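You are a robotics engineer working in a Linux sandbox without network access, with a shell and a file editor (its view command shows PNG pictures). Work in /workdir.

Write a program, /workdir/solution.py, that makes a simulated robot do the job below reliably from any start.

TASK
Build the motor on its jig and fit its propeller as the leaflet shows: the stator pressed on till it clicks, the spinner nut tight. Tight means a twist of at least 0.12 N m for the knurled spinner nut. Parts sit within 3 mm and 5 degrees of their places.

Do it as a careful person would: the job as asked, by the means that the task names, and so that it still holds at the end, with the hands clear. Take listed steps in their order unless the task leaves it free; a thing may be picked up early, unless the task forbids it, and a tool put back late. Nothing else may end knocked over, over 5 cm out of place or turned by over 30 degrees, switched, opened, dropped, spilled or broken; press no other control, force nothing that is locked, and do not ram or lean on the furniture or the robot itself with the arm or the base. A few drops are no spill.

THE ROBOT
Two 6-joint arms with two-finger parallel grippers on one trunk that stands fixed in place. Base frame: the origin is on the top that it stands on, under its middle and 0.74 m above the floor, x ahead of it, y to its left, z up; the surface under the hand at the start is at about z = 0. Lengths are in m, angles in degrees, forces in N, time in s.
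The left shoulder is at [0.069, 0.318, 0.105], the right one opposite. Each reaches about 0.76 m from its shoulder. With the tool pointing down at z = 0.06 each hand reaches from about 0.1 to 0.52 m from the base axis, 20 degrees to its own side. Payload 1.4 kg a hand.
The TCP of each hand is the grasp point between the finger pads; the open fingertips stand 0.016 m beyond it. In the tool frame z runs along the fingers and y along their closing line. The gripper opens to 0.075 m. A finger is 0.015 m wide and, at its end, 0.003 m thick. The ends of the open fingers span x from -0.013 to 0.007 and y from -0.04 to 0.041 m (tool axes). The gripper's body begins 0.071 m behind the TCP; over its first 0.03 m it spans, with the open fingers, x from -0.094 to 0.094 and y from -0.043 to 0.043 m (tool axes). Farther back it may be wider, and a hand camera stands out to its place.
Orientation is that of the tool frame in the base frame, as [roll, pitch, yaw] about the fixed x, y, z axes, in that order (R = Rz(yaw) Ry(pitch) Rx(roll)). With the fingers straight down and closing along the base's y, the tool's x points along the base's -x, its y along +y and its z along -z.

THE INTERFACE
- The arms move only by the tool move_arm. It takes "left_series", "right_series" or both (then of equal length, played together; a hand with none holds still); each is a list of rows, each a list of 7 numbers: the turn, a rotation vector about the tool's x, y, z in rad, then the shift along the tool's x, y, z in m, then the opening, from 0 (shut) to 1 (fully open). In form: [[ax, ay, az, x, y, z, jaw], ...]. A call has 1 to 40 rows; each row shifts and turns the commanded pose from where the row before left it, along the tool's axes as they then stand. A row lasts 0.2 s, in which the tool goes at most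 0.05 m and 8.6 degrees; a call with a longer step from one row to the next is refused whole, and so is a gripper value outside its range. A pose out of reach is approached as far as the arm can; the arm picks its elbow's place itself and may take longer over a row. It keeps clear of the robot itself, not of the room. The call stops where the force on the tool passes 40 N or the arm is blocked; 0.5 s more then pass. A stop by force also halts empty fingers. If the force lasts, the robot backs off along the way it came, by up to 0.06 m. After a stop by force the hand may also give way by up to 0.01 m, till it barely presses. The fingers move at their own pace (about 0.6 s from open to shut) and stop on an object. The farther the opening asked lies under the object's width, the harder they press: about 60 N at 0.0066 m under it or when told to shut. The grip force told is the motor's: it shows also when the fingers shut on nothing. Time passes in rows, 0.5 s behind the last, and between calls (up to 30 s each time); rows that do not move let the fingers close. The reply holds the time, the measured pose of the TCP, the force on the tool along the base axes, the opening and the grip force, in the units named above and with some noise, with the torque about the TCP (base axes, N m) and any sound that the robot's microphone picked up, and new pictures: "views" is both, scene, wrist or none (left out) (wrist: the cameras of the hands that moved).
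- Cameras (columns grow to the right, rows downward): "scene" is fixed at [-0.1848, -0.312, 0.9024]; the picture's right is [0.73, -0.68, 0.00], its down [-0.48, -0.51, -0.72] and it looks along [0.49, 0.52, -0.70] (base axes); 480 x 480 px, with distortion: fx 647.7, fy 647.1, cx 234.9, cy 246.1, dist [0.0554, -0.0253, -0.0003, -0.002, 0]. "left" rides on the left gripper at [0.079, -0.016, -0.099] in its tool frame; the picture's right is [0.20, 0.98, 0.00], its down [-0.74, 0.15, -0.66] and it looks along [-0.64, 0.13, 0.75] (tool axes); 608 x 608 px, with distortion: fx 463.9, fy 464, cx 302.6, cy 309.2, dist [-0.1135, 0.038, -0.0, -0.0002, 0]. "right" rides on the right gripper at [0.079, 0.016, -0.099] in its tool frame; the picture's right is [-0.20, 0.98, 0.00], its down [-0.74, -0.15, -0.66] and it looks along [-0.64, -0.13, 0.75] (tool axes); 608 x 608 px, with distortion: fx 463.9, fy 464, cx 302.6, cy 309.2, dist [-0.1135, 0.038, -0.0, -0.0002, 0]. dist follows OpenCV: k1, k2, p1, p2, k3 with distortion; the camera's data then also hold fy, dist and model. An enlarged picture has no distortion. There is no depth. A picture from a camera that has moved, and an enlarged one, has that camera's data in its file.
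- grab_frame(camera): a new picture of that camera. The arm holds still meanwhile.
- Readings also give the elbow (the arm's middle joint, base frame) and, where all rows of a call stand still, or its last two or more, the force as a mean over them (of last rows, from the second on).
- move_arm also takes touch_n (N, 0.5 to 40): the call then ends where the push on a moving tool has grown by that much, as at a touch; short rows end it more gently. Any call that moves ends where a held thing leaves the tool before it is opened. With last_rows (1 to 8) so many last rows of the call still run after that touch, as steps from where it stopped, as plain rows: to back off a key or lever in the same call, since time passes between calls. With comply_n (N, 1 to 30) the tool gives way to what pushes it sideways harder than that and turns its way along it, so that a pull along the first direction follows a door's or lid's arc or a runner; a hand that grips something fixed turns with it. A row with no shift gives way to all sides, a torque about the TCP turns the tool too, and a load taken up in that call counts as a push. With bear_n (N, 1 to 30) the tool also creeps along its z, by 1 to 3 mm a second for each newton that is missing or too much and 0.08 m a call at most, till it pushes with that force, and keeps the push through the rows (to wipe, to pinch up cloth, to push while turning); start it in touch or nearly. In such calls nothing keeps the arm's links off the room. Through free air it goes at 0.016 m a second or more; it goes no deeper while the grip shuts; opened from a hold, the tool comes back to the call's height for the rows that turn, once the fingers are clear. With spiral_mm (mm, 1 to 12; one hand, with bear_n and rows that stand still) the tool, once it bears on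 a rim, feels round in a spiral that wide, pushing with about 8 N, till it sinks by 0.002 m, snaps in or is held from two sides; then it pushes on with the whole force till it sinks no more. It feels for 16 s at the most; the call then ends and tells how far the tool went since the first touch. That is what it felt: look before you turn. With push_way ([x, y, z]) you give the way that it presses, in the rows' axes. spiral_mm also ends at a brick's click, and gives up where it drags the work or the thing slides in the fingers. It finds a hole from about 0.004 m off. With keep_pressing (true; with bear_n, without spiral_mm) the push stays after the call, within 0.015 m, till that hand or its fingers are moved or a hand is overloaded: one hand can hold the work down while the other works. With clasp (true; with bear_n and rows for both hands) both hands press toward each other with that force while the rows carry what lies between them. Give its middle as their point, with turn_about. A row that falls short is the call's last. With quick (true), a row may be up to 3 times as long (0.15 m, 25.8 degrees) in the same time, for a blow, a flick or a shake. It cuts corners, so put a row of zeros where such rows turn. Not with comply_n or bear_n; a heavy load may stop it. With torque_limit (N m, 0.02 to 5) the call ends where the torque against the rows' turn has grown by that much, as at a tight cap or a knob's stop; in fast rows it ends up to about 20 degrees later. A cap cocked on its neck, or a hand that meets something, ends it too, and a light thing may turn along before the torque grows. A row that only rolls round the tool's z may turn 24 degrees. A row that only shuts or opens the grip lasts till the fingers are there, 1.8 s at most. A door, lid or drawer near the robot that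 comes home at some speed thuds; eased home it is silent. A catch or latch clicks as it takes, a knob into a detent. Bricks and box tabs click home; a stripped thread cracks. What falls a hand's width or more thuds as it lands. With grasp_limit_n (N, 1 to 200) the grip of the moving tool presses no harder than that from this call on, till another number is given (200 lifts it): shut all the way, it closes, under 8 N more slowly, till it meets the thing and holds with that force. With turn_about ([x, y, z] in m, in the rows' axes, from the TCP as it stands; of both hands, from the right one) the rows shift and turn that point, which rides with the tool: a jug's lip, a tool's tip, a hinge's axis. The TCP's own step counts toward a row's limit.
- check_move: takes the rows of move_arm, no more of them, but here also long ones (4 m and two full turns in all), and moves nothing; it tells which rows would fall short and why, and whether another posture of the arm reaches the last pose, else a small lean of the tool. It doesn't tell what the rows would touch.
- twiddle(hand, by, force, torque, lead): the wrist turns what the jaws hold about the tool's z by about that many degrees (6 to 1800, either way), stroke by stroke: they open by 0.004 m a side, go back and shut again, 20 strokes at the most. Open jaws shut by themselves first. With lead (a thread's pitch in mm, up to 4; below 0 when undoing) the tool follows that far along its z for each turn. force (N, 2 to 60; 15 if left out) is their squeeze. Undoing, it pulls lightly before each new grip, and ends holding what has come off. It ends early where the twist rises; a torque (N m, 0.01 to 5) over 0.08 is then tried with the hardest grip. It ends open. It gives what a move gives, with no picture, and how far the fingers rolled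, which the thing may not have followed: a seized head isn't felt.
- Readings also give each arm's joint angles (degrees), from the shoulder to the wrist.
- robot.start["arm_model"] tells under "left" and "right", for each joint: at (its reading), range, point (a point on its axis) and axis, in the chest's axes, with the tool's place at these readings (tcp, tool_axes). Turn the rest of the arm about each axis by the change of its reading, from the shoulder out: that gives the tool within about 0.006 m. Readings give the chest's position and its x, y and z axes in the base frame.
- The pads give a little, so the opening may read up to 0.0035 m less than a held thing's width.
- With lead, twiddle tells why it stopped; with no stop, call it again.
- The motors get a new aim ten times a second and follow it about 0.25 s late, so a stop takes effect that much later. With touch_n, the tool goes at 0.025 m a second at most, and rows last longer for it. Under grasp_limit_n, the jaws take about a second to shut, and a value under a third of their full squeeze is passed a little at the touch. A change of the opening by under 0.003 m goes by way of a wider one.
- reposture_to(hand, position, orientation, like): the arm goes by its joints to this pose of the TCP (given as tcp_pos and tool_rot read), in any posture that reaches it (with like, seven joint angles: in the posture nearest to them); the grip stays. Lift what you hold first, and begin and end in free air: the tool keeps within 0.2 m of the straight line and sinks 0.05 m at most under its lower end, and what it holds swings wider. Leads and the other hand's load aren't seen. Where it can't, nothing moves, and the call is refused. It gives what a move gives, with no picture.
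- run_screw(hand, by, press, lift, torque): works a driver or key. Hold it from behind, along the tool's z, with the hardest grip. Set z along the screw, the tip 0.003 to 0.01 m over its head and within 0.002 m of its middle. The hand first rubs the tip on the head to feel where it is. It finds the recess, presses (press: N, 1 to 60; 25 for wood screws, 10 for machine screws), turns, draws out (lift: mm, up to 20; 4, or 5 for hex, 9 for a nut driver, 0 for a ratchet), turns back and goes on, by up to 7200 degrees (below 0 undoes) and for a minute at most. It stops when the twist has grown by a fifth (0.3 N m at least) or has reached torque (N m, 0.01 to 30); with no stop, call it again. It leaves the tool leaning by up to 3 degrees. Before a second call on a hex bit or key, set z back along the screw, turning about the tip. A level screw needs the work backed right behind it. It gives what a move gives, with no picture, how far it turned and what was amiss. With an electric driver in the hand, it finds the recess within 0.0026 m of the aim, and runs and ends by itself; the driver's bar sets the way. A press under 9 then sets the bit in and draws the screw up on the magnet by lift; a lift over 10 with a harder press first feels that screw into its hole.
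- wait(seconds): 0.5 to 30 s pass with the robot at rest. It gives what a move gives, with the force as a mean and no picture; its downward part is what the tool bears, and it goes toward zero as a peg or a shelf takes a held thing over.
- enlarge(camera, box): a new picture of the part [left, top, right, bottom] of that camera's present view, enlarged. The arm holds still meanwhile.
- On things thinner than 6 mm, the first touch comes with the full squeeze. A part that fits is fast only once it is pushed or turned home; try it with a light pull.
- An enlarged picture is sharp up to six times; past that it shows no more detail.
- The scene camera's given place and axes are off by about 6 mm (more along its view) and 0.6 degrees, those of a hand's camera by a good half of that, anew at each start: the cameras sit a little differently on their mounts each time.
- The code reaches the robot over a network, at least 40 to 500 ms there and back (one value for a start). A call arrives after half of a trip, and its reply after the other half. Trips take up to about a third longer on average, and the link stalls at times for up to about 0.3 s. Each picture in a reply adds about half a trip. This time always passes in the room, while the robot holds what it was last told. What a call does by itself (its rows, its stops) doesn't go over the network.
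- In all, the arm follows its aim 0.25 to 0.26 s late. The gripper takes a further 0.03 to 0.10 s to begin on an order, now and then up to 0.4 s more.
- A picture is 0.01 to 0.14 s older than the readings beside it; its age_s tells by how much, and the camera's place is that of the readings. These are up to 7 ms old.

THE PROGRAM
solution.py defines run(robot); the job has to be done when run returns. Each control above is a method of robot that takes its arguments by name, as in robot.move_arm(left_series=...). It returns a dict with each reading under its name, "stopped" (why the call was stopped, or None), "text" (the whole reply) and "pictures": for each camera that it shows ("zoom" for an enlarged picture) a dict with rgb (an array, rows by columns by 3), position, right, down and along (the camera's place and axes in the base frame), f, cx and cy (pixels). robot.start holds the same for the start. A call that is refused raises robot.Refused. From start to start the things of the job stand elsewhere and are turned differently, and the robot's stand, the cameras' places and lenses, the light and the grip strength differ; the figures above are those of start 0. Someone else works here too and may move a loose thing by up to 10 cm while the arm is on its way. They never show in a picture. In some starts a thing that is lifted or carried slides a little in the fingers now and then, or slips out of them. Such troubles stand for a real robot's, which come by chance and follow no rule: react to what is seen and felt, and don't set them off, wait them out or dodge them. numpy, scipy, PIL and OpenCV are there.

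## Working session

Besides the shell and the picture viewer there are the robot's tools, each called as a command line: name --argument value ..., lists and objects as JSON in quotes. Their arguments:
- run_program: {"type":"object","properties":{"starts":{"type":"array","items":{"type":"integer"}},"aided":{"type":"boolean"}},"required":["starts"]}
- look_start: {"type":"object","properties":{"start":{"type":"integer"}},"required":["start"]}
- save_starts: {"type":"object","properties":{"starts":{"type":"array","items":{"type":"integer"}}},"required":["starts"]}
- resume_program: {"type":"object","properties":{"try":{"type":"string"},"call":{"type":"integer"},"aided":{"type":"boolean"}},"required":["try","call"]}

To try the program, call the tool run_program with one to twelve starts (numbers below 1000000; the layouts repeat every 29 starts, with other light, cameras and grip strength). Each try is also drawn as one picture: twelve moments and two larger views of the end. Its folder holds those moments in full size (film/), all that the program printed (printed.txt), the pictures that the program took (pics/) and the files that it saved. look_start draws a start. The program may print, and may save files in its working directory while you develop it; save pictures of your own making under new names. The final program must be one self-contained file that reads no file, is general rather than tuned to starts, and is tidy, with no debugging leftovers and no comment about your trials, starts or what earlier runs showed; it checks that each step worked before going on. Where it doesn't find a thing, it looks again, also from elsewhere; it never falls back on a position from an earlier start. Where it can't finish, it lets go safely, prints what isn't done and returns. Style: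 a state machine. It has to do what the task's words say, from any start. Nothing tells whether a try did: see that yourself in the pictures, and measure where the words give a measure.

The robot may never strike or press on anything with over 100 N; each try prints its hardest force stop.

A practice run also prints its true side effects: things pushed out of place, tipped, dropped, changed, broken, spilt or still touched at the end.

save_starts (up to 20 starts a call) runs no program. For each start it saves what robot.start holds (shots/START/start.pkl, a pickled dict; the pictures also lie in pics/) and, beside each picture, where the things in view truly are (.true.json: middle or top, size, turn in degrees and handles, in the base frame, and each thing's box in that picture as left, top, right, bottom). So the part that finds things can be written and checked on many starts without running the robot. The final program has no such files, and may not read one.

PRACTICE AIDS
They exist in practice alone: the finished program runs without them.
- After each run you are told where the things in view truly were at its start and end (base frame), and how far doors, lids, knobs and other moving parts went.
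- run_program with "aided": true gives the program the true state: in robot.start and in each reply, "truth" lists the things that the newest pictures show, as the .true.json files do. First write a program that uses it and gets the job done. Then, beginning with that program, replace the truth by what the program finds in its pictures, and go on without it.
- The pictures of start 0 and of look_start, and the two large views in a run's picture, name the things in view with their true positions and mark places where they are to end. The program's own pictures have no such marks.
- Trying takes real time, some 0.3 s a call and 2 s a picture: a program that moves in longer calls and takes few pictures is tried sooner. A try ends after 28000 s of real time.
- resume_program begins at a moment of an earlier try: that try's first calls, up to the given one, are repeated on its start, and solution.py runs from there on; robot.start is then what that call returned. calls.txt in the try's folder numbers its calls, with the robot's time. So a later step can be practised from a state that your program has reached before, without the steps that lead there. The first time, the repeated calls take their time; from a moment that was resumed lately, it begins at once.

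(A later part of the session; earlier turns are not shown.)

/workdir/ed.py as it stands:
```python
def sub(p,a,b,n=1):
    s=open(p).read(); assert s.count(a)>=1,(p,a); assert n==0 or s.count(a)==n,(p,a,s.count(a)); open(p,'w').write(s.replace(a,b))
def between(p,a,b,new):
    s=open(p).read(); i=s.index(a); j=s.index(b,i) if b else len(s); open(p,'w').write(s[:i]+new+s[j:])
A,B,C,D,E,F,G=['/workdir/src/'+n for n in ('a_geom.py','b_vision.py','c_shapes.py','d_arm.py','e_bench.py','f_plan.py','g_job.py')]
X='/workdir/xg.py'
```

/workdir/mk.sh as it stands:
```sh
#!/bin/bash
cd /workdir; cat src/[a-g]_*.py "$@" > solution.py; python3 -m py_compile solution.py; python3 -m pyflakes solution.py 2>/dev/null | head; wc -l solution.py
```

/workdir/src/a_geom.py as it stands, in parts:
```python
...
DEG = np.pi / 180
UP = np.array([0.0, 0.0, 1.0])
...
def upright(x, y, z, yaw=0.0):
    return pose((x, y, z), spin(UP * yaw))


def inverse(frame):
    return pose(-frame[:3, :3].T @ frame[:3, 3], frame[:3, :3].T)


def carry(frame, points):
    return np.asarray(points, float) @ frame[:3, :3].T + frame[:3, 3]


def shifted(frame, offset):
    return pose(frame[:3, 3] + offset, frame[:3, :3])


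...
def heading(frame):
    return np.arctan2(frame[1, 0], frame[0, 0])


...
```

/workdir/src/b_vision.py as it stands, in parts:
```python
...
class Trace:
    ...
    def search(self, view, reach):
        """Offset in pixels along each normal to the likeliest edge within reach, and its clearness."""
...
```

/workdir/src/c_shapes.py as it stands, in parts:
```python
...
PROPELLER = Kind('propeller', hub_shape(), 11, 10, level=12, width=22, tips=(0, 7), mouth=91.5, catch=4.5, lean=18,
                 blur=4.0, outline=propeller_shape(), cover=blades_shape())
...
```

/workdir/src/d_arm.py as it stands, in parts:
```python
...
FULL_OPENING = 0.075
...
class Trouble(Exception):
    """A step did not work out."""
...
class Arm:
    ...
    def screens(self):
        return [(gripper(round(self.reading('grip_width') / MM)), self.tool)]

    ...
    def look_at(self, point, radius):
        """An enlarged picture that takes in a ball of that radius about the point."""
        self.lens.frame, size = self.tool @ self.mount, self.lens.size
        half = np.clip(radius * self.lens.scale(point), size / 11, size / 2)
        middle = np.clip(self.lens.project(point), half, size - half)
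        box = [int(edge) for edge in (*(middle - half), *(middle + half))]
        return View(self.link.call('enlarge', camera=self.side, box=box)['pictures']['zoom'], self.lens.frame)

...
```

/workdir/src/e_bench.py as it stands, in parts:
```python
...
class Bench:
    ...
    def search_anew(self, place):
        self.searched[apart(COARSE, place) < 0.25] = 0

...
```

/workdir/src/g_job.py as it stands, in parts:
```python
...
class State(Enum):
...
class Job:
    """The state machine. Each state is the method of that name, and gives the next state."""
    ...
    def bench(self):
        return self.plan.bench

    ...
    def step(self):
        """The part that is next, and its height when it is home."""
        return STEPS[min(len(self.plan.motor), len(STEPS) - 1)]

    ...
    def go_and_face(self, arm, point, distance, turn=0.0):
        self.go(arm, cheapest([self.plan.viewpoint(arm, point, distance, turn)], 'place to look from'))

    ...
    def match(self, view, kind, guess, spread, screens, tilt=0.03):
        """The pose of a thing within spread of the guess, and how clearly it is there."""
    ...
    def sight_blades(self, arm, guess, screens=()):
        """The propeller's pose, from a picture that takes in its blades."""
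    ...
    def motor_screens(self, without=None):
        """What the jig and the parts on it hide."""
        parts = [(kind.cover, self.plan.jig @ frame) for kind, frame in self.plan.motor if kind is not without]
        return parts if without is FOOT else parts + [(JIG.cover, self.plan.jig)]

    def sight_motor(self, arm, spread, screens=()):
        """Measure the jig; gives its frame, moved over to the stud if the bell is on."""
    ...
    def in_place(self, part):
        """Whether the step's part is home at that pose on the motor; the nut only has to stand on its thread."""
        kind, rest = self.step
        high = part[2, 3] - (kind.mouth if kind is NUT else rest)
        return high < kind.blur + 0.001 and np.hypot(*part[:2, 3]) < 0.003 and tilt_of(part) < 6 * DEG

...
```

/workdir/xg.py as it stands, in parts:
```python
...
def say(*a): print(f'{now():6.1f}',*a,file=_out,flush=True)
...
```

run_program --starts '[99,101,102,85,49,55,72,76]'

```text
start 99: the program ran to its end; ended at 944 s after 697 calls; force stops 0; side effects: none; picture: runs/040_start99/film.png
truly, at the start (base frame, m): motor foot middle [0.226, 0.574, 0.014], turned -36.0 degrees; ball bearing middle [0.368, 0.513, 0.017], turned -90.0 degrees; ball bearing middle [0.368, 0.409, 0.017], turned -90.0 degrees; brass spacer middle [0.368, 0.461, 0.018], turned -90.0 degrees; rotor bell middle [0.445, -0.006, 0.027], turned 91.0 degrees; black propeller middle [0.388, -0.07, 0.019], turned -90.0 degrees; red washer middle [0.368, 0.357, 0.017], turned -90.0 degrees; copper wound stator middle [0.228, 0.314, 0.007], turned 146.0 degrees; leaflet middle [0.604, 0.158, 0.133], turned -87.0 degrees; sticky notes middle [0.658, -0.27, 0.005], turned -78.0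 degrees; ear defenders middle [0.618, 0.68, 0.041], turned -70.0 degrees
truly, at the end (base frame, m): motor foot middle [0.328, 0.2, 0.049], turned 180.0 degrees; rotor bell middle [0.328, 0.201, 0.064], turned -130.0 degrees; black propeller middle [0.328, 0.201, 0.077], turned 91.0 degrees; red washer middle [0.328, 0.201, 0.084], turned -89.0 degrees; copper wound stator middle [0.328, 0.2, 0.053], turned 81.0 degrees; knurled spinner nut middle [0.328, 0.201, 0.1], turned -97.0 degrees; leaflet middle [0.604, 0.158, 0.133], turned -87.0 degrees
The motor is built and its nut is tight.

start 101: the program ran to its end; ended at 1336 s after 846 calls; force stops 0; side effects: none; picture: runs/040_start101/film.png
truly, at the start (base frame, m): motor foot middle [0.247, 0.181, 0.014], turned 178.0 degrees; ball bearing middle [0.37, 0.25, 0.012], turned -89.0 degrees; ball bearing middle [0.368, 0.159, 0.017], turned -90.0 degrees; brass spacer middle [0.368, 0.211, 0.018], turned -90.0 degrees; rotor bell middle [0.188, -0.051, 0.027], turned -176.0 degrees; black propeller middle [0.388, -0.32, 0.019], turned -90.0 degrees; red washer middle [0.368, 0.107, 0.017], turned -90.0 degrees; copper wound stator middle [0.42, -0.133, 0.007], turned -81.0 degrees; knurled spinner nut middle [0.339, -0.201, 0.013], turned 162.0 degrees; ear defenders middle [0.618, 0.43, 0.041], turned -70.0 degrees; leaflet middle [0.564, -0.116, 0.133], turned -90.0 degrees
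truly, at the end (base frame, m): motor foot middle [0.328, -0.05, 0.049], turned 180.0 degrees; rotor bell middle [0.328, -0.051, 0.064], turned -154.0 degrees; black propeller middle [0.327, -0.051, 0.077], turned 90.0 degrees; red washer middle [0.327, -0.051, 0.084], turned -70.0 degrees; copper wound stator middle [0.328, -0.05, 0.053], turned -41.0 degrees; knurled spinner nut middle [0.328, -0.051, 0.1], turned -32.0 degrees; ear defenders middle [0.618, 0.43, 0.041], turned -70.0 degrees; leaflet middle [0.564, -0.116, 0.133], turned -90.0 degrees
The motor is built and its nut is tight.

start 102: the program ran to its end; ended at 1081 s after 745 calls; force stops 0; side effects: none; picture: runs/040_start102/film.png
truly, at the start (base frame, m): motor foot middle [0.162, 0.478, 0.014], turned -179.0 degrees; ball bearing middle [0.318, 0.513, 0.017], turned -90.0 degrees; ball bearing middle [0.318, 0.409, 0.017], turned -90.0 degrees; brass spacer middle [0.318, 0.461, 0.018], turned -90.0 degrees; rotor bell middle [0.105, -0.03, 0.027], turned -161.0 degrees; black propeller middle [0.338, -0.07, 0.019], turned -90.0 degrees; red washer middle [0.318, 0.357, 0.017], turned -90.0 degrees; copper wound stator middle [0.14, 0.379, 0.007], turned -123.0 degrees; knurled spinner nut middle [0.401, 0.112, 0.013], turned -29.0 degrees; sticky notes middle [0.608, -0.27, 0.005], turned -78.0 degrees; ear defenders middle [0.568, 0.68, 0.041], turned -70.0 degrees; leaflet middle [0.555, 0.105, 0.133], turned -88.0 degrees
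truly, at the end (base frame, m): motor foot middle [0.278, 0.2, 0.049], turned 90.0 degrees; rotor bell middle [0.277, 0.2, 0.064], turned -90.0 degrees; black propeller middle [0.278, 0.2, 0.077], turned 92.0 degrees; red washer middle [0.3, 0.274, 0.003], turned -83.0 degrees; copper wound stator middle [0.278, 0.2, 0.053], turned -123.0 degrees; knurled spinner nut middle [0.277, 0.2, 0.1], turned 121.0 degrees; leaflet middle [0.555, 0.105, 0.133], turned -88.0 degrees; sticky notes middle [0.608, -0.27, 0.005], turned -78.0 degrees
FIT: the left arm was stopped: stopped in row 18 (left hand): the held thing left the tool; the commanded pose is now the measured one
GRASP: the spinner nut is not to be seen where it should be
The motor is built and its nut is tight.

start 85: the program ran to its end; ended at 1002 s after 761 calls; force stops 0; side effects: none; picture: runs/040_start85/film.png
truly, at the start (base frame, m): motor foot middle [0.171, 0.229, 0.014], turned 55.0 degrees; ball bearing middle [0.369, 0.347, 0.008], turned -95.0 degrees; ball bearing middle [0.368, 0.259, 0.017], turned -90.0 degrees; brass spacer middle [0.37, 0.295, 0.014], turned -88.0 degrees; rotor bell middle [0.205, -0.008, 0.027], turned -57.0 degrees; black propeller middle [0.388, -0.22, 0.019], turned -90.0 degrees; red washer middle [0.368, 0.207, 0.017], turned -90.0 degrees; copper wound stator middle [0.358, -0.044, 0.007], turned 64.0 degrees; knurled spinner nut middle [0.443, -0.249, 0.013], turned 5.0 degrees; ear defenders middle [0.618, 0.53, 0.041], turned -70.0 degrees; sticky notes middle [0.658, -0.42, 0.005], turned -78.0 degrees; leaflet middle [0.581, 0.017, 0.133], turned -75.0 degrees
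truly, at the end (base frame, m): motor foot middle [0.328, 0.05, 0.049], turned 90.0 degrees; rotor bell middle [0.328, 0.051, 0.064], turned -92.0 degrees; black propeller middle [0.328, 0.051, 0.077], turned -89.0 degrees; red washer middle [0.328, 0.051, 0.084], turned -99.0 degrees; copper wound stator middle [0.328, 0.05, 0.053], turned 70.0 degrees; knurled spinner nut middle [0.328, 0.051, 0.1], turned 140.0 degrees; ear defenders middle [0.618, 0.53, 0.041], turned -70.0 degrees
The motor is built and its nut is tight.

start 49: the program ran to its end; ended at 1047 s after 691 calls; force stops 0; side effects: none; picture: runs/040_start49/film.png
truly, at the start (base frame, m): motor foot middle [0.233, 0.526, 0.014], turned 146.0 degrees; ball bearing middle [0.368, 0.563, 0.017], turned -90.0 degrees; ball bearing middle [0.371, 0.475, 0.008], turned -87.0 degrees; brass spacer middle [0.368, 0.511, 0.018], turned -90.0 degrees; rotor bell middle [0.448, 0.215, 0.027], turned 156.0 degrees; black propeller middle [0.388, -0.02, 0.019], turned -90.0 degrees; red washer middle [0.368, 0.407, 0.017], turned -90.0 degrees; copper wound stator middle [0.193, 0.245, 0.007], turned 132.0 degrees; knurled spinner nut middle [0.566, -0.041, 0.013], turned -104.0 degrees; sticky notes middle [0.658, -0.22, 0.005], turned -78.0 degrees; ear defenders middle [0.618, 0.73, 0.041], turned -70.0 degrees
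truly, at the end (base frame, m): motor foot middle [0.328, 0.25, 0.049], turned 0.0 degrees; rotor bell middle [0.328, 0.251, 0.064], turned -114.0 degrees; black propeller middle [0.328, 0.251, 0.077], turned 91.0 degrees; red washer middle [0.328, 0.251, 0.084], turned -88.0 degrees; copper wound stator middle [0.328, 0.25, 0.053], turned -152.0 degrees; knurled spinner nut middle [0.328, 0.251, 0.1], turned 152.0 degrees; leaflet middle [0.616, 0.289, 0.133], turned -92.0 degrees
The motor is built and its nut is tight.

start 55: the program ran to its end; ended at 996 s after 707 calls; force stops 0; side effects: none; picture: runs/040_start55/film.png
truly, at the start (base frame, m): motor foot middle [0.216, 0.378, 0.014], turned -68.0 degrees; ball bearing middle [0.368, 0.463, 0.017], turned -90.0 degrees; ball bearing middle [0.371, 0.372, 0.012], turned -86.0 degrees; brass spacer middle [0.368, 0.411, 0.018], turned -90.0 degrees; rotor bell middle [0.439, 0.069, 0.027], turned -179.0 degrees; black propeller middle [0.388, -0.12, 0.019], turned -90.0 degrees; red washer middle [0.368, 0.307, 0.017], turned -90.0 degrees; copper wound stator middle [0.206, 0.244, 0.007], turned -156.0 degrees; knurled spinner nut middle [0.277, 0.058, 0.013], turned -113.0 degrees; sticky notes middle [0.658, -0.32, 0.005], turned -78.0 degrees; leaflet middle [0.629, 0.059, 0.133], turned -82.0 degrees; ear defenders middle [0.618, 0.63, 0.041], turned -70.0 degrees
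truly, at the end (base frame, m): motor foot middle [0.328, 0.15, 0.049], turned 180.0 degrees; rotor bell middle [0.328, 0.151, 0.064], turned 120.0 degrees; black propeller middle [0.328, 0.151, 0.077], turned -89.0 degrees; red washer middle [0.328, 0.151, 0.084], turned -89.0 degrees; copper wound stator middle [0.328, 0.15, 0.053], turned -114.0 degrees; knurled spinner nut middle [0.328, 0.151, 0.1], turned -107.0 degrees
The motor is built and its nut is tight.

start 72: the program ran to its end; ended at 1221 s after 896 calls; force stops 0; side effects: none; picture: runs/040_start72/film.png
truly, at the start (base frame, m): motor foot middle [0.247, 0.181, 0.014], turned 178.0 degrees; ball bearing middle [0.37, 0.25, 0.012], turned -89.0 degrees; ball bearing middle [0.368, 0.159, 0.017], turned -90.0 degrees; brass spacer middle [0.368, 0.211, 0.018], turned -90.0 degrees; rotor bell middle [0.188, -0.051, 0.027], turned -176.0 degrees; black propeller middle [0.388, -0.32, 0.019], turned -90.0 degrees; red washer middle [0.368, 0.107, 0.017], turned -90.0 degrees; copper wound stator middle [0.42, -0.133, 0.007], turned -81.0 degrees; knurled spinner nut middle [0.339, -0.201, 0.013], turned 162.0 degrees; ear defenders middle [0.618, 0.43, 0.041], turned -70.0 degrees; leaflet middle [0.564, -0.116, 0.133], turned -90.0 degrees; sticky notes middle [0.658, -0.52, 0.005], turned -78.0 degrees
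truly, at the end (base frame, m): motor foot middle [0.328, -0.05, 0.049], turned 180.0 degrees; rotor bell middle [0.328, -0.05, 0.064], turned -149.0 degrees; black propeller middle [0.328, -0.05, 0.077], turned 90.0 degrees; red washer middle [0.327, -0.05, 0.084], turned 111.0 degrees; copper wound stator middle [0.328, -0.05, 0.053], turned -32.0 degrees; knurled spinner nut middle [0.328, -0.05, 0.1], turned -28.0 degrees; leaflet middle [0.564, -0.116, 0.133], turned -90.0 degrees
The motor is built and its nut is tight.

start 76: the program ran to its end; ended at 829 s after 653 calls; force stops 0; side effects: none; picture: runs/040_start76/film.png
truly, at the start (base frame, m): motor foot middle [0.095, 0.564, 0.014], turned -3.0 degrees; ball bearing middle [0.368, 0.563, 0.017], turned -90.0 degrees; ball bearing middle [0.364, 0.476, 0.008], turned -87.0 degrees; brass spacer middle [0.368, 0.511, 0.018], turned -90.0 degrees; rotor bell middle [0.181, 0.067, 0.027], turned -26.0 degrees; black propeller middle [0.388, -0.02, 0.019], turned -90.0 degrees; red washer middle [0.368, 0.407, 0.017], turned -90.0 degrees; copper wound stator middle [0.194, 0.208, 0.007], turned -114.0 degrees; knurled spinner nut middle [0.447, 0.122, 0.013], turned -116.0 degrees; sticky notes middle [0.658, -0.22, 0.005], turned -78.0 degrees; ear defenders middle [0.618, 0.73, 0.041], turned -70.0 degrees
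truly, at the end (base frame, m): motor foot middle [0.328, 0.25, 0.049], turned -90.0 degrees; rotor bell middle [0.328, 0.251, 0.064], turned -53.0 degrees; black propeller middle [0.328, 0.251, 0.077], turned -90.0 degrees; red washer middle [0.327, 0.251, 0.084], turned 90.0 degrees; copper wound stator middle [0.328, 0.25, 0.053], turned -39.0 degrees; knurled spinner nut middle [0.328, 0.251, 0.1], turned -72.0 degrees; leaflet middle [0.618, 0.242, 0.133], turned -97.0 degrees
The motor is built and its nut is tight.
```

```bash
cd /workdir; grep -v -e route -e reply runs/040_start102/out.txt | cut -c1-170 | sed -n '/== GRASP red washer/,/== FIT spinner/p' | head -70
```

```text
 620.2 == GRASP red washer
 625.1    #184 red washer [324.3 355.5  13.2] tilt [ 0.3 -0.9] yaw 0.0 sup 0.93 moved [-0.9 -0.4 -0.1]
 627.4    #185 red washer [324.4 354.3  13.2] tilt [ 0.3 -0.9] yaw 0.0 sup 0.93 moved [ 0.1 -1.1  0. ]
 632.6    #186 red washer [324.6 354.1  12.9] tilt [ 0.3 -0.9] yaw 0.0 sup 0.92 moved [ 0.2 -0.2 -0.3]
 635.0    closed [-0.6 -0.1 16.6] w 20.8 59.1
 636.5    #187 red washer [320.8 353.   26. ] tilt [ 1.3 -0.7] yaw 0.1 sup 0.99 moved [-0.1  0.  -0. ]
 636.5 == FIT red washer
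 641.1 !! TROUBLE FIT the left arm was stopped: stopped in row 18 (left hand): the held thing left the tool; the commanded pose is now the measured one 
 641.1 == RECOVER red washer
 644.7 == CHECK red washer
 648.6    #188 jig with the foot [284.9 196.1  -0.3] tilt [-0.1  0. ] yaw -1.1 sup 0.8 moved [ 0.8  0.2 -0.4]
 648.6    #189 rotor bell [284.9 197.3  36.4] tilt [-0.3 -0. ] yaw 4.9 sup 0.72 moved [-0.   0.1  0.3]
 648.6    #190 red washer [284.1 197.4  80.7] tilt [-0.4 -0.3] yaw -1.1 sup 0.35 moved [-0.5  0.1 -0.7]
 648.6    #191 red washer [283.1 199.5  86.3] tilt [ 26.2 -15.8] yaw 3.4 sup 0.3 moved [-1.4  2.2 -0.1]
 648.6    #192 red washer [284.3 200.3  92.4] tilt [  1.3 -41.9] yaw -0.7 sup 0.26 moved [-0.2  3.   1. ]
 654.6    #193 jig with the foot [284.2 197.3  -0.1] tilt [0.1 0.2] yaw -0.8 sup 0.84 moved [-0.7  1.2  0.2]
 654.6    #194 rotor bell [284.4 198.6  36.2] tilt [-0.   0.3] yaw 5.1 sup 0.71 moved [ 0.1 -0.1 -0.4]
 654.6    #195 red washer [283.7 198.6  80.7] tilt [0.1 0.8] yaw -0.8 sup 0.4 moved [-0.6 -0.2 -0.5]
 654.6    #196 red washer [282.8 198.5  87.8] tilt [-36.6 -21.7] yaw -12.1 sup 0.32 moved [-1.6 -0.3  1.5]
 654.6    #197 red washer [281.7 197.3  91.4] tilt [18.5 36.9] yaw -9.1 sup 0.22 moved [-2.6 -1.5  0.2]
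 654.6 == FIND spinner nut
 654.6 == INSPECT spinner nut
 654.6    grasp by left direct True roll -60 lean 0 skew 1 slope 0 strip 
 660.3    #198 about left [28. 29.  0. 67. 80. 90.  1.] leaflet True nut[406 106]0.70/1
 660.3    #199 spinner nut [405.1 105.7   0.6] tilt [-0.3  0.3] yaw -0.0 sup 0.78 moved [-0.7  0.2  1.1]
 660.3    grasp by left direct True roll -60 lean 0 skew 0 slope 0 strip 
 660.3 == GRASP spinner nut
 666.1    #200 spinner nut [410.4 103.2  11.2] tilt [-55.5 -14. ] yaw -65.8 sup 0.06 moved [ 5.3 -2.5 10.6]
 666.1    #201 spinner nut [410.  101.4  10.7] tilt [-56.  -11.5] yaw -65.9 sup 0.09 moved [ 4.9 -4.3 10.1]
 666.1 !! TROUBLE GRASP the spinner nut is not to be seen where it should be 
 666.1 == RECOVER spinner nut
 671.6 == FIND spinner nut
 671.6 == INSPECT spinner nut
 671.6    grasp by left direct True roll -100 lean -3 skew 3 slope 0 strip 
 679.1    #202 about left [25. 25.  0. 74. 78. 90. 57.] leaflet True 
 679.1    #203 spinner nut [412.6 116.6  15.8] tilt [ 13.2 -51.4] yaw 20.2 sup 0.01 moved [ 7.4 10.9 15.2]
 679.1    #204 spinner nut [423.9 117.6   1.9] tilt [-0.4  0.1] yaw -0.0 sup 0.03 moved [18.8 11.9  1.4]
 679.1 == FIND spinner nut
 684.9    #205 about left [ 45. -10.   0.  88.  82.  90. 112.] leaflet True nut[336  54]0.43/0
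 684.9 == FIND spinner nut
 688.6    #206 about left [ 30. -10.   0.  88.  82.  90. 112.] leaflet True nut[331  55]0.52/0
 688.6 == FIND spinner nut
 688.6 == INSPECT spinner nut
 688.6    grasp by left direct True roll 0 lean 0 skew 0 slope 0 strip 
 697.5    #207 about left [ 45.  18.   0.  84.  75.  90. -56.] leaflet True nut[330  52]0.68/1
 697.5    #208 spinner nut [330.2  52.    1.9] tilt [-0.6  2.4] yaw 0.0 sup 0.82 moved [ 0.1 -0.1  0.4]
 697.5    grasp by left direct True roll 0 lean 0 skew 2 slope 0 strip 
 697.5 == GRASP spinner nut
 702.9    #209 spinner nut [330.6  53.1   1. ] tilt [-0.7  0.9] yaw 0.0 sup 0.78 moved [ 0.4  1.1 -0.9]
 706.1    #210 spinner nut [330.   53.2   1.3] tilt [-0.5  0.8] yaw 0.0 sup 0.85 moved [-0.6  0.2  0.3]
 709.5    #211 spinner nut [329.8  53.1   1.2] tilt [-0.8  0.7] yaw 0.0 sup 0.88 moved [-0.3 -0.2 -0.1]
 712.0    closed [-1.   0.7 22.9] w 20.6 59.4
 713.5    #212 spinner nut [327.5  54.8  13.6] tilt [-0.9  0.7] yaw 0.0 sup 0.91 moved [-0.2  0.2  0.9]
 713.5 == FIT spinner nut
```

```bash
cd /workdir && cat > t59.py <<'E'
import glob,re,collections,numpy as np
R=collections.defaultdict(list); N=collections.defaultdict(list)
for f in sorted(glob.glob('runs/03[3-7]_start*/out.txt')+glob.glob('runs/04*_start*/out.txt')):
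    L=open(f).read().split('\n'); nb=0
    for i,l in enumerate(L):
        m=re.search(r'== CHECK (.*)',l)
        if not m: continue
        k=m.group(1); blk=[]
        for x in L[i+1:]:
            if '==' in x: nxt=x; break
            blk.append(x)
        looks=[];
        for x in blk:
            if 'jig' in x and '#' in x and (not looks or looks[-1]): looks.append([])
            mm=re.search(r'#\d+ '+k+r' \[.*sup ([\d.]+)',x)
            if mm and looks: looks[-1].append(float(mm.group(1)))
        looks=[max(q) for q in looks if q]
        bad=any('TROUBLE' in x for x in blk)
        if k=='bearing':
            k+=str(nb); nb+=not bad
        (N if bad else R)[k].append((looks,f[5:-8],[x for x in blk if 'TROUBLE' in x][:1]))
for k,v in R.items():
    s=sorted((q[0][-1],q[1],len(q[0])) for q in v if q[0]); print(k,len(s),'median',s[len(s)//2][0],s[:5])
for k,v in N.items():
    for q in v: print('NEG',k,q[0],q[1],q[2][0][20:90])
E
python3 t59.py
```

```text
motor foot 38 median 0.8 [(0.75, '033_start71', 1), (0.75, '033_start87', 1), (0.75, '034_start65', 1), (0.75, '035_start25', 1), (0.75, '035_start26', 1)]
bearing0 38 median 0.83 [(0.75, '033_start71', 1), (0.75, '033_start74', 1), (0.77, '034_start59', 1), (0.77, '034_start64', 1), (0.77, '035_start25', 1)]
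brass spacer 38 median 0.89 [(0.77, '035_start25', 1), (0.79, '040_start49', 1), (0.8, '034_start64', 1), (0.82, '033_start74', 1), (0.83, '033_start87', 1)]
bearing1 37 median 0.94 [(0.88, '033_start87', 1), (0.89, '034_start64', 1), (0.91, '034_start59', 1), (0.91, '035_start26', 1), (0.91, '037_start53', 1)]
stator 37 median 0.8 [(0.75, '037_start57', 1), (0.75, '037_start75', 1), (0.76, '033_start71', 1), (0.77, '034_start59', 1), (0.78, '033_start47', 1)]
rotor bell 36 median 0.85 [(0.8, '033_start71', 1), (0.8, '033_start87', 1), (0.8, '037_start56', 1), (0.81, '034_start59', 1), (0.82, '033_start63', 1)]
propeller 36 median 0.77 [(0.66, '034_start64', 1), (0.69, '034_start59', 1), (0.69, '035_start25', 1), (0.7, '035_start20', 1), (0.71, '035_start70', 1)]
red washer 35 median 0.94 [(0.4, '040_start102', 2), (0.88, '033_start71', 1), (0.91, '037_start56', 1), (0.92, '033_start87', 1), (0.92, '034_start61', 1)]
spinner nut 34 median 0.86 [(0.81, '037_start53', 1), (0.82, '033_start48', 1), (0.83, '035_start69', 1), (0.84, '033_start71', 1), (0.84, '034_start61', 1)]
NEG motor foot [0.17, 0.16] 037_start53 ECK the motor foot is not to be seen on the motor 
```

```bash
cd /workdir && for f in runs/0[2-4]*_start*/out.txt; do grep -n -E "TROUBLE.*(left the tool|no longer between|not to be seen between)" $f | while IFS=: read n rest; do echo "${f:5:13} $(sed -n "1,${n}p" $f | grep '==' | tail -1 | cut -c1-45) | $(echo $rest | cut -c1-95) | last: $(sed -n "1,${n}p" $f | grep -v reply | tail -2 | head -1| cut -c8-60)"; done; done; ls -d runs/0[2-4]*_start* | wc -l
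```

```text
022_start0/ou  769.5 == FIT spinner nut | 805.9 !! TROUBLE FIT the spinner nut is no longer between the fingers | last: REL spinner nut [-0.1 -0.5 92.7] [-0.4  0.1] yaw -13.
023_start8/ou 2032.8 == TIGHTEN spinner nut | 2064.2 !! TROUBLE ALIGN the right arm was stopped: stopped in row 1 (right hand): the held thin | last:    #492 rotor bell [ 336.7 -152.1   36.1] tilt [0.4 0
024_start1/ou 1269.6 == FIT motor foot | 1277.9 !! TROUBLE FIT the motor foot is not to be seen between the fingers | last:    #55 motor foot [277.1 -86.1  48.7] tilt [-0.9 -1.1
024_start1/ou 1282.9 == RELAY motor foot | 1287.4 !! TROUBLE RELAY the motor foot is not to be seen between the fingers | last:    #57 motor foot [144.2  28.3  68.2] tilt [-0.1 -0.1
024_start1/ou 1293.1 == RELAY motor foot | 1296.5 !! TROUBLE RELAY the motor foot is not to be seen between the fingers | last:    #59 motor foot [142.9  27.2  66.4] tilt [0.1 0.3] 
024_start1/ou 1296.5 == RELAY motor foot | 1301.5 !! TROUBLE FINISH the motor foot is not to be seen between the fingers | last:    #61 motor foot [143.3  29.4  67.6] tilt [ 0.1 -0. 
028_start31/o  792.4 == RELAY spinner nut | 797.1 !! TROUBLE RELAY the right arm was stopped: stopped in row 4 (right hand): the held thing | last:    route right 0 stops to [220.9 -58.3  96.4] crowd 0
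028_start32/o  810.4 == RECOVER spinner nut | 812.0 !! TROUBLE RECOVER the right arm was stopped: stopped in row 5 (right hand): the held thi | last: == RECOVER spinner nut
028_start32/o  883.8 == RECOVER spinner nut | 885.9 !! TROUBLE RECOVER the right arm was stopped: stopped in row 7 (right hand): the held thi | last: == RECOVER spinner nut
028_start32/o  928.6 == RECOVER spinner nut | 930.8 !! TROUBLE RECOVER the right arm was stopped: stopped in row 8 (right hand): the held thi | last: == RECOVER spinner nut
028_start32/o 1046.2 == RECOVER spinner nut | 1048.5 !! TROUBLE RECOVER the right arm was stopped: stopped in row 8 (right hand): the held th | last: == RECOVER spinner nut
028_start35/o 1049.8 == ALIGN spinner nut | 1051.5 !! TROUBLE ALIGN the left arm was stopped: stopped in row 5 (left hand): the held thing  | last: == ALIGN spinner nut
028_start36/o 1041.8 == ALIGN spinner nut | 1043.5 !! TROUBLE ALIGN the right arm was stopped: stopped in row 5 (right hand): the held thin | last: == ALIGN spinner nut
028_start38/o  321.4 == FIT stator | 324.0 !! TROUBLE FIT the left arm was stopped: stopped in row 7 (left hand): the held thing lef | last:    route left 4 stops to [237.1 197.5  95.8] crowd 0.
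028_start38/o  920.5 == RECOVER spinner nut | 922.3 !! TROUBLE RECOVER the right arm was stopped: stopped in row 6 (right hand): the held thi | last: == RECOVER spinner nut
028_start38/o 1059.5 == RECOVER spinner nut | 1061.5 !! TROUBLE RECOVER the right arm was stopped: stopped in row 7 (right hand): the held th | last: == RECOVER spinner nut
028_start38/o 1188.2 == RECOVER spinner nut | 1190.1 !! TROUBLE RECOVER the right arm was stopped: stopped in row 7 (right hand): the held th | last: == RECOVER spinner nut
028_start39/o  665.2 == GRASP rotor bell | 682.7 !! TROUBLE GRASP the rotor bell is not to be seen between the fingers | last:    #178 rotor bell [192.7 -60.   21.2] tilt [44.1 19.
028_start39/o 1229.2 == RECOVER spinner nut | 1231.0 !! TROUBLE RECOVER the left arm was stopped: stopped in row 6 (left hand): the held thin | last: == RECOVER spinner nut
028_start39/o 1271.5 == RECOVER spinner nut | 1273.5 !! TROUBLE RECOVER the left arm was stopped: stopped in row 7 (left hand): the held thin | last: == RECOVER spinner nut
028_start39/o 1316.9 == RECOVER spinner nut | 1319.0 !! TROUBLE RECOVER the left arm was stopped: stopped in row 7 (left hand): the held thin | last: == RECOVER spinner nut
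028_start39/o 1360.0 == RECOVER spinner nut | 1362.0 !! TROUBLE RECOVER the left arm was stopped: stopped in row 7 (left hand): the held thin | last: == RECOVER spinner nut
028_start39/o 1403.5 == FINISH spinner nut | 1405.6 !! TROUBLE FINISH the left arm was stopped: stopped in row 7 (left hand): the held thing | last: == FINISH spinner nut
029_start29/o 1174.5 == RECOVER spinner nut | 1177.5 !! TROUBLE RECOVER the right arm was stopped: stopped in row 3 (right hand): the held th | last: == RECOVER spinner nut
029_start29/o 1226.8 == RECOVER spinner nut | 1229.8 !! TROUBLE RECOVER the right arm was stopped: stopped in row 3 (right hand): the held th | last: == RECOVER spinner nut
029_start37/o  315.6 == RELAY brass spacer | 321.3 !! TROUBLE RELAY the left arm was stopped: stopped in row 16 (left hand): the held thing  | last:    route left 2 stops to [159.8 -20.   94.5] crowd 0.
032_start42/o 1139.8 == TIGHTEN spinner nut | 1151.0 !! TROUBLE TIGHTEN the left arm was stopped: stopped in row 7 (right hand): the held thi | last:    closed [-2.1  0.1 23.9] w 20.4 51.2
032_start42/o 2426.9 == BRACE spinner nut | 2500.6 !! TROUBLE BRACE the right arm was stopped: stopped in row 4 (right hand): the held thin | last:    wedge tips [-21.5  -0.4  42.1] r 21.5 dip 30.6 rol
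032_start45/o 1016.1 == TIGHTEN spinner nut | 1017.9 !! TROUBLE TIGHTEN the right arm was stopped: stopped in row 5 (left hand): the held thi | last: == TIGHTEN spinner nut
032_start46/o  494.6 == RELAY propeller | 507.7 !! TROUBLE RELAY the right arm was stopped: stopped in row 1 (right hand): the held thing | last:    #149 propeller [178.8  60.5  73.7] tilt [-0.3  0.3
032_start46/o 1414.2 == TIGHTEN spinner nut | 1425.1 !! TROUBLE TIGHTEN the left arm was stopped: stopped in row 4 (left hand): the held thin | last:    closed [-3.8  1.5 24.7] w 20.3 52.0
032_start66/o  929.4 == BRACE spinner nut | 986.6 !! TROUBLE BRACE the left arm was stopped: stopped in row 4 (left hand): the held thing l | last:    wedge tips [-11.3  14.7  53.2] r 18.5 dip 29.5 rol
032_start66/o 2378.3 == BRACE spinner nut | 2430.6 !! TROUBLE BRACE the left arm was stopped: stopped in row 3 (left hand): the held thing  | last:    wedge tips [-0.5  7.1 63.6] r 7.1 dip 26.3 roll -1
033_start74/o  310.4 == RELAY bearing | 327.9 !! TROUBLE RELAY the left arm was stopped: stopped in row 4 (left hand): the held thing l | last:    #91 bearing [158.5 -19.   72.6] tilt [ 0.2 -0.5] y
033_start74/o  403.3 == RELAY stator | 407.1 !! TROUBLE RELAY the left arm was stopped: stopped in row 7 (left hand): the held thing l | last:    route left 2 stops to [120.2  79.1  94.1] crowd 0.
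035_start23/o  508.9 == RELAY bearing | 513.8 !! TROUBLE RELAY the left arm was stopped: stopped in row 11 (left hand): the held thing  | last:    route left 2 stops to [276.6 494.4  93.3] crowd 0.
035_start25/o  755.2 == GRASP rotor bell | 771.3 !! TROUBLE GRASP the rotor bell is not to be seen between the fingers | last:    #157 rotor bell [223.4 204.4  16.2] tilt [45.   1.
035_start25/o  861.1 == GRASP rotor bell | 876.5 !! TROUBLE GRASP the rotor bell is not to be seen between the fingers | last:    #191 rotor bell [141.8   8.   11.2] tilt [18.9 44.
035_start25/o 1068.8 == GRASP red washer | 1097.2 !! TROUBLE GRASP the red washer is not to be seen between the fingers | last:    #271 red washer [371.4 413.4  14. ] tilt [ -3.7 -3
037_start53/o  169.7 == FIT motor foot | 173.7 !! TROUBLE FIT the left arm was stopped: stopped in row 14 (left hand): the held thing le | last:    route left 2 stops to [328.7  45.   88.5] crowd 0.
037_start56/o  626.7 == RELAY spinner nut | 638.5 !! TROUBLE RELAY the right arm was stopped: stopped in row 1 (right hand): the held thing | last:    #228 spinner nut [198.9  40.2  75.2] tilt [-0.1 -0
038_start12/o  317.8 == RELAY spinner nut | 330.6 !! TROUBLE RELAY the left arm was stopped: stopped in row 1 (left hand): the held thing l | last:    rest [160.1  19.4  22.3] tilt 0 lean -2 low [  6.1
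038_start50/o  236.5 == GRASP spinner nut | 264.2 !! TROUBLE FIT the right arm was stopped: stopped in row 26 (right hand): the held thing  | last:    route right 2 stops to [ 227.7 -504.4  103.8] crow
039_start50/o  462.8 == FINISH spinner nut | 473.9 !! TROUBLE FINISH the right arm was stopped: stopped in row 1 (right hand): the held thin | last:    rest [ 238.6 -538.9   20.5] tilt 0 lean 1 low [  3
040_start102/  636.5 == FIT red washer | 641.1 !! TROUBLE FIT the left arm was stopped: stopped in row 18 (left hand): the held thing le | last:    route left 2 stops to [283.7 196.3 122.2] crowd 0.
98
```

```bash
cd /workdir && cat > e24.py <<'E'
exec(open('ed.py').read())
between(G,"    def check(self):","        if not self.in_place(inverse(axis) @ frame):",'''    def sight_fitted(self, axis):
        """The pose of the step's part on the motor, or None if it is not clearly there."""
        arm, (kind, rest), start = self.builder, self.step, axis
        if kind is PROPELLER:
            try:
                start = axis @ upright(0, 0, 0, heading(inverse(axis) @ self.sight_blades(arm, shifted(axis, UP * rest))))
            except Trouble:
                return None
        view = arm.look_at(carry(axis, (0, 0, (rest + kind.mouth + kind.height) / 2)), kind.radius + 0.018)
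        fits = [self.match(view, kind, start @ upright(0, 0, height), 0.002, [*arm.screens(), *self.motor_screens()])
                for height in np.arange(rest, kind.mouth + 0.003, 0.005)]
        frame, support = max(fits, key=lambda found: found[1] + 0.15 * self.in_place(inverse(axis) @ found[0]))
        return frame if support > kind.clear + 0.08 else None

    def check(self):
        arm, (kind, rest) = self.builder, self.step
        arm.opening = FULL_OPENING
        for turn in ((0, 70), (-35, 35), (-70, 0))[self.setbacks % 3]:
            self.go_and_face(arm, carry(self.plan.jig, (0, 0, rest)), 0.2, turn * DEG)
            axis = self.sight_motor(arm, 0.005)
            frame = self.sight_fitted(axis)
            if frame is not None:
                break
        else:
            self.bench.search_anew(axis[:3, 3])
            self.resume = State.FIND
            raise Trouble(f'the {kind.name} is not to be seen on the motor')
''')
E
python3 e24.py; cat > xn.py <<'E'

# ---- practice: what a check scores when its part is absent
_chk=Job.check
def _neg(self):
    r=_chk(self)
    if r is State.FIND:
        say('NEGATIVE',self.step[0].name)
        for turn in (0,70):
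            self.go_and_face(self.builder, carry(self.plan.jig, (0, 0, self.step[1])), 0.2, turn * DEG)
            say('NEGRESULT',self.step[0].name,self.sight_fitted(self.sight_motor(self.builder,0.005)) is not None)
    return r
Job.check=_neg
E
./mk.sh xg.py xn.py
```

```text
2595 solution.py
```

run_program --starts '[77,78,79,80,81,82,83,84]'

```text
start 77: the program ran to its end; ended at 1108 s after 754 calls; force stops 0; side effects: none; picture: runs/041_start77/film.png
truly, at the start (base frame, m): motor foot middle [0.422, 0.486, 0.014], turned 109.0 degrees; ball bearing middle [0.318, 0.563, 0.017], turned -90.0 degrees; ball bearing middle [0.318, 0.459, 0.017], turned -87.0 degrees; rotor bell middle [0.408, 0.274, 0.027], turned 158.0 degrees; black propeller middle [0.338, -0.02, 0.019], turned -90.0 degrees; red washer middle [0.322, 0.422, 0.012], turned -88.0 degrees; copper wound stator middle [0.161, 0.454, 0.007], turned -123.0 degrees; knurled spinner nut middle [0.189, -0.067, 0.013], turned 94.0 degrees; sticky notes middle [0.608, -0.22, 0.005], turned -78.0 degrees; ear defenders middle [0.568, 0.73, 0.041], turned -70.0 degrees
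truly, at the end (base frame, m): motor foot middle [0.278, 0.25, 0.049], turned 0.0 degrees; rotor bell middle [0.277, 0.251, 0.064], turned 147.0 degrees; black propeller middle [0.278, 0.25, 0.077], turned 91.0 degrees; red washer middle [0.277, 0.251, 0.084], turned -65.0 degrees; copper wound stator middle [0.278, 0.25, 0.053], turned 166.0 degrees; knurled spinner nut middle [0.277, 0.251, 0.1], turned -60.0 degrees; sticky notes middle [0.608, -0.22, 0.005], turned -78.0 degrees
GRASP: the rotor bell is not to be seen where it should be
The motor is built and its nut is tight.

start 78: the program ran to its end; ended at 1127 s after 832 calls; force stops 0; side effects: none; picture: runs/041_start78/film.png
truly, at the start (base frame, m): motor foot middle [0.233, 0.526, 0.014], turned 146.0 degrees; ball bearing middle [0.368, 0.563, 0.017], turned -90.0 degrees; ball bearing middle [0.371, 0.475, 0.008], turned -87.0 degrees; brass spacer middle [0.368, 0.511, 0.018], turned -90.0 degrees; rotor bell middle [0.448, 0.215, 0.027], turned 156.0 degrees; black propeller middle [0.388, -0.02, 0.019], turned -90.0 degrees; red washer middle [0.368, 0.407, 0.017], turned -90.0 degrees; copper wound stator middle [0.193, 0.245, 0.007], turned 132.0 degrees; knurled spinner nut middle [0.566, -0.041, 0.013], turned -104.0 degrees; sticky notes middle [0.658, -0.22, 0.005], turned -78.0 degrees; ear defenders middle [0.618, 0.73, 0.041], turned -70.0 degrees
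truly, at the end (base frame, m): motor foot middle [0.328, 0.25, 0.049], turned 90.0 degrees; rotor bell middle [0.328, 0.251, 0.064], turned -115.0 degrees; black propeller middle [0.328, 0.251, 0.077], turned 91.0 degrees; red washer middle [0.328, 0.251, 0.084], turned -88.0 degrees; copper wound stator middle [0.328, 0.25, 0.053], turned -163.0 degrees; knurled spinner nut middle [0.328, 0.251, 0.1], turned 167.0 degrees; leaflet middle [0.616, 0.289, 0.133], turned -92.0 degrees
GRASP: the fingers did not close on the spinner nut
GRASP: the fingers did not close on the spinner nut
The motor is built and its nut is tight.

start 79: the program ran to its end; ended at 1158 s after 1030 calls; force stops 0; side effects: none; picture: runs/041_start79/film.png
truly, at the start (base frame, m): ball bearing middle [0.365, 0.246, 0.008], turned -93.0 degrees; ball bearing middle [0.368, 0.159, 0.017], turned -90.0 degrees; brass spacer middle [0.368, 0.211, 0.018], turned -90.0 degrees; rotor bell middle [0.412, -0.052, 0.027], turned -51.0 degrees; black propeller middle [0.388, -0.32, 0.019], turned -90.0 degrees; red washer middle [0.368, 0.107, 0.017], turned -90.0 degrees; copper wound stator middle [0.174, -0.123, 0.007], turned 14.0 degrees; knurled spinner nut middle [0.126, -0.223, 0.013], turned 143.0 degrees; ear defenders middle [0.618, 0.43, 0.041], turned -70.0 degrees; leaflet middle [0.621, -0.009, 0.133], turned -89.0 degrees; sticky notes middle [0.658, -0.52, 0.005], turned -78.0 degrees
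truly, at the end (base frame, m): motor foot middle [0.328, -0.05, 0.049], turned -90.0 degrees; rotor bell middle [0.329, -0.05, 0.064], turned -19.0 degrees; black propeller middle [0.329, -0.051, 0.077], turned -65.0 degrees; red washer middle [0.329, -0.051, 0.084], turned -125.0 degrees; knurled spinner nut middle [0.193, -0.04, 0.013], turned -73.0 degrees
RELAY: the spinner nut cannot be taken so that it can be fitted
RELAY: the spinner nut cannot be taken so that it can be fitted
RELAY: the spinner nut cannot be taken so that it can be fitted
RELAY: the spinner nut cannot be taken so that it can be fitted
RELAY: the spinner nut cannot be taken so that it can be fitted
RELAY: the spinner nut cannot be taken so that it can be fitted
RELAY: the spinner nut cannot be taken so that it can be fitted
RELAY: the spinner nut cannot be taken so that it can be fitted
Not done: fit the spinner nut, tighten the nut, set the propeller square

start 80: the program ran to its end; ended at 1020 s after 764 calls; force stops 0; side effects: none; picture: runs/041_start80/film.png
truly, at the start (base frame, m): motor foot middle [0.199, 0.55, 0.014], turned -117.0 degrees; ball bearing middle [0.318, 0.563, 0.017], turned -90.0 degrees; ball bearing middle [0.316, 0.471, 0.013], turned -95.0 degrees; brass spacer middle [0.318, 0.511, 0.018], turned -90.0 degrees; rotor bell middle [0.259, 0.026, 0.028], turned -103.0 degrees; black propeller middle [0.338, -0.02, 0.019], turned -90.0 degrees; red washer middle [0.318, 0.407, 0.017], turned -90.0 degrees; copper wound stator middle [0.15, 0.414, 0.007], turned 84.0 degrees; knurled spinner nut middle [0.289, -0.113, 0.013], turned 1.0 degrees; sticky notes middle [0.608, -0.22, 0.005], turned -78.0 degrees; leaflet middle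 [0.491, 0.303, 0.133], turned -97.0 degrees; ear defenders middle [0.568, 0.73, 0.041], turned -70.0 degrees
truly, at the end (base frame, m): motor foot middle [0.278, 0.25, 0.049], turned 90.0 degrees; rotor bell middle [0.278, 0.251, 0.064], turned 22.0 degrees; black propeller middle [0.278, 0.251, 0.077], turned 91.0 degrees; red washer middle [0.278, 0.251, 0.084], turned -90.0 degrees; copper wound stator middle [0.278, 0.25, 0.053], turned 64.0 degrees; knurled spinner nut middle [0.278, 0.251, 0.1], turned 112.0 degrees; leaflet middle [0.491, 0.303, 0.133], turned -97.0 degrees; sticky notes middle [0.608, -0.22, 0.005], turned -78.0 degrees
GRASP: the left arm has come too near to the robot itself
RECOVER: the left arm has come too near to the robot itself
RECOVER: the left arm has come too near to the robot itself
RECOVER: the left arm has come too near to the robot itself
The motor is built and its nut is tight.

start 81: the program ran to its end; ended at 982 s after 787 calls; force stops 0; side effects: none; picture: runs/041_start81/film.png
truly, at the start (base frame, m): motor foot middle [0.28, 0.515, 0.014], turned -160.0 degrees; ball bearing middle [0.368, 0.613, 0.017], turned -90.0 degrees; ball bearing middle [0.365, 0.521, 0.013], turned -96.0 degrees; brass spacer middle [0.368, 0.561, 0.018], turned -90.0 degrees; rotor bell middle [0.251, 0.225, 0.027], turned -131.0 degrees; black propeller middle [0.388, 0.03, 0.019], turned -90.0 degrees; red washer middle [0.368, 0.457, 0.017], turned -90.0 degrees; copper wound stator middle [0.447, 0.458, 0.007], turned -124.0 degrees; knurled spinner nut middle [0.184, 0.178, 0.013], turned 87.0 degrees; sticky notes middle [0.658, -0.17, 0.005], turned -78.0 degrees; ear defenders middle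 [0.618, 0.78, 0.041], turned -70.0 degrees
truly, at the end (base frame, m): motor foot middle [0.328, 0.3, 0.049], turned 180.0 degrees; rotor bell middle [0.327, 0.301, 0.064], turned 176.0 degrees; black propeller middle [0.328, 0.301, 0.077], turned -88.0 degrees; red washer middle [0.328, 0.301, 0.084], turned 121.0 degrees; copper wound stator middle [0.328, 0.3, 0.053], turned -167.0 degrees; knurled spinner nut middle [0.327, 0.301, 0.1], turned 99.0 degrees
The motor is built and its nut is tight.

start 82: the program ran to its end; ended at 1206 s after 876 calls; force stops 0; side effects: none; picture: runs/041_start82/film.png
truly, at the start (base frame, m): motor foot middle [0.239, 0.393, 0.014], turned -88.0 degrees; ball bearing middle [0.368, 0.363, 0.017], turned -90.0 degrees; ball bearing middle [0.368, 0.259, 0.017], turned -90.0 degrees; brass spacer middle [0.371, 0.327, 0.013], turned -89.0 degrees; rotor bell middle [0.22, -0.129, 0.028], turned 48.0 degrees; black propeller middle [0.388, -0.22, 0.019], turned -90.0 degrees; red washer middle [0.371, 0.221, 0.012], turned -84.0 degrees; copper wound stator middle [0.213, 0.033, 0.007], turned -56.0 degrees; knurled spinner nut middle [0.214, -0.347, 0.013], turned -172.0 degrees; ear defenders middle [0.618, 0.53, 0.041], turned -70.0 degrees; sticky notes middle [0.658, -0.42, 0.005], turned -78.0 degrees; leaflet middle [0.526, 0.011, 0.133], turned -93.0 degrees
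truly, at the end (base frame, m): motor foot middle [0.328, 0.05, 0.049], turned 180.0 degrees; rotor bell middle [0.328, 0.051, 0.064], turned 75.0 degrees; black propeller middle [0.329, 0.051, 0.077], turned 90.0 degrees; red washer middle [0.329, 0.051, 0.084], turned -151.0 degrees; copper wound stator middle [0.328, 0.05, 0.053], turned -39.0 degrees; knurled spinner nut middle [0.328, 0.051, 0.1], turned 99.0 degrees
The motor is built and its nut is tight.

start 83: the program ran to its end; ended at 1024 s after 711 calls; force stops 0; side effects: none; picture: runs/041_start83/film.png
truly, at the start (base frame, m): motor foot middle [0.495, 0.491, 0.014], turned 69.0 degrees; ball bearing middle [0.368, 0.563, 0.017], turned -90.0 degrees; ball bearing middle [0.364, 0.447, 0.013], turned -87.0 degrees; brass spacer middle [0.372, 0.495, 0.013], turned -92.0 degrees; rotor bell middle [0.242, 0.203, 0.027], turned -27.0 degrees; black propeller middle [0.388, -0.02, 0.019], turned -90.0 degrees; red washer middle [0.368, 0.407, 0.017], turned -90.0 degrees; copper wound stator middle [0.181, 0.487, 0.007], turned 78.0 degrees; knurled spinner nut middle [0.427, 0.046, 0.013], turned 4.0 degrees; sticky notes middle [0.658, -0.22, 0.005], turned -78.0 degrees; ear defenders middle [0.618, 0.73, 0.041], turned -70.0 degrees
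truly, at the end (base frame, m): motor foot middle [0.328, 0.25, 0.049], turned 180.0 degrees; rotor bell middle [0.327, 0.251, 0.064], turned 140.0 degrees; black propeller middle [0.327, 0.25, 0.077], turned 91.0 degrees; red washer middle [0.327, 0.25, 0.084], turned -89.0 degrees; copper wound stator middle [0.328, 0.25, 0.053], turned 8.0 degrees; knurled spinner nut middle [0.327, 0.251, 0.1], turned -141.0 degrees
The motor is built and its nut is tight.

start 84: the program ran to its end; ended at 1029 s after 851 calls; force stops 0; side effects: none; picture: runs/041_start84/film.png
truly, at the start (base frame, m): motor foot middle [0.216, 0.378, 0.014], turned -68.0 degrees; ball bearing middle [0.368, 0.463, 0.017], turned -90.0 degrees; ball bearing middle [0.371, 0.372, 0.012], turned -86.0 degrees; brass spacer middle [0.368, 0.411, 0.018], turned -90.0 degrees; rotor bell middle [0.439, 0.069, 0.027], turned -179.0 degrees; black propeller middle [0.388, -0.12, 0.019], turned -90.0 degrees; red washer middle [0.368, 0.307, 0.017], turned -90.0 degrees; copper wound stator middle [0.206, 0.244, 0.007], turned -156.0 degrees; sticky notes middle [0.658, -0.32, 0.005], turned -78.0 degrees; leaflet middle [0.629, 0.059, 0.133], turned -82.0 degrees; ear defenders middle [0.618, 0.63, 0.041], turned -70.0 degrees
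truly, at the end (base frame, m): motor foot middle [0.328, 0.15, 0.049], turned 180.0 degrees; rotor bell middle [0.328, 0.151, 0.064], turned 117.0 degrees; black propeller middle [0.329, 0.151, 0.077], turned -89.0 degrees; red washer middle [0.329, 0.151, 0.084], turned 91.0 degrees; copper wound stator middle [0.328, 0.15, 0.053], turned 156.0 degrees; knurled spinner nut middle [0.328, 0.151, 0.1], turned -110.0 degrees; ear defenders middle [0.618, 0.63, 0.041], turned -70.0 degrees
TIGHTEN: the fingers have slipped off the bell
The motor is built and its nut is tight.
```

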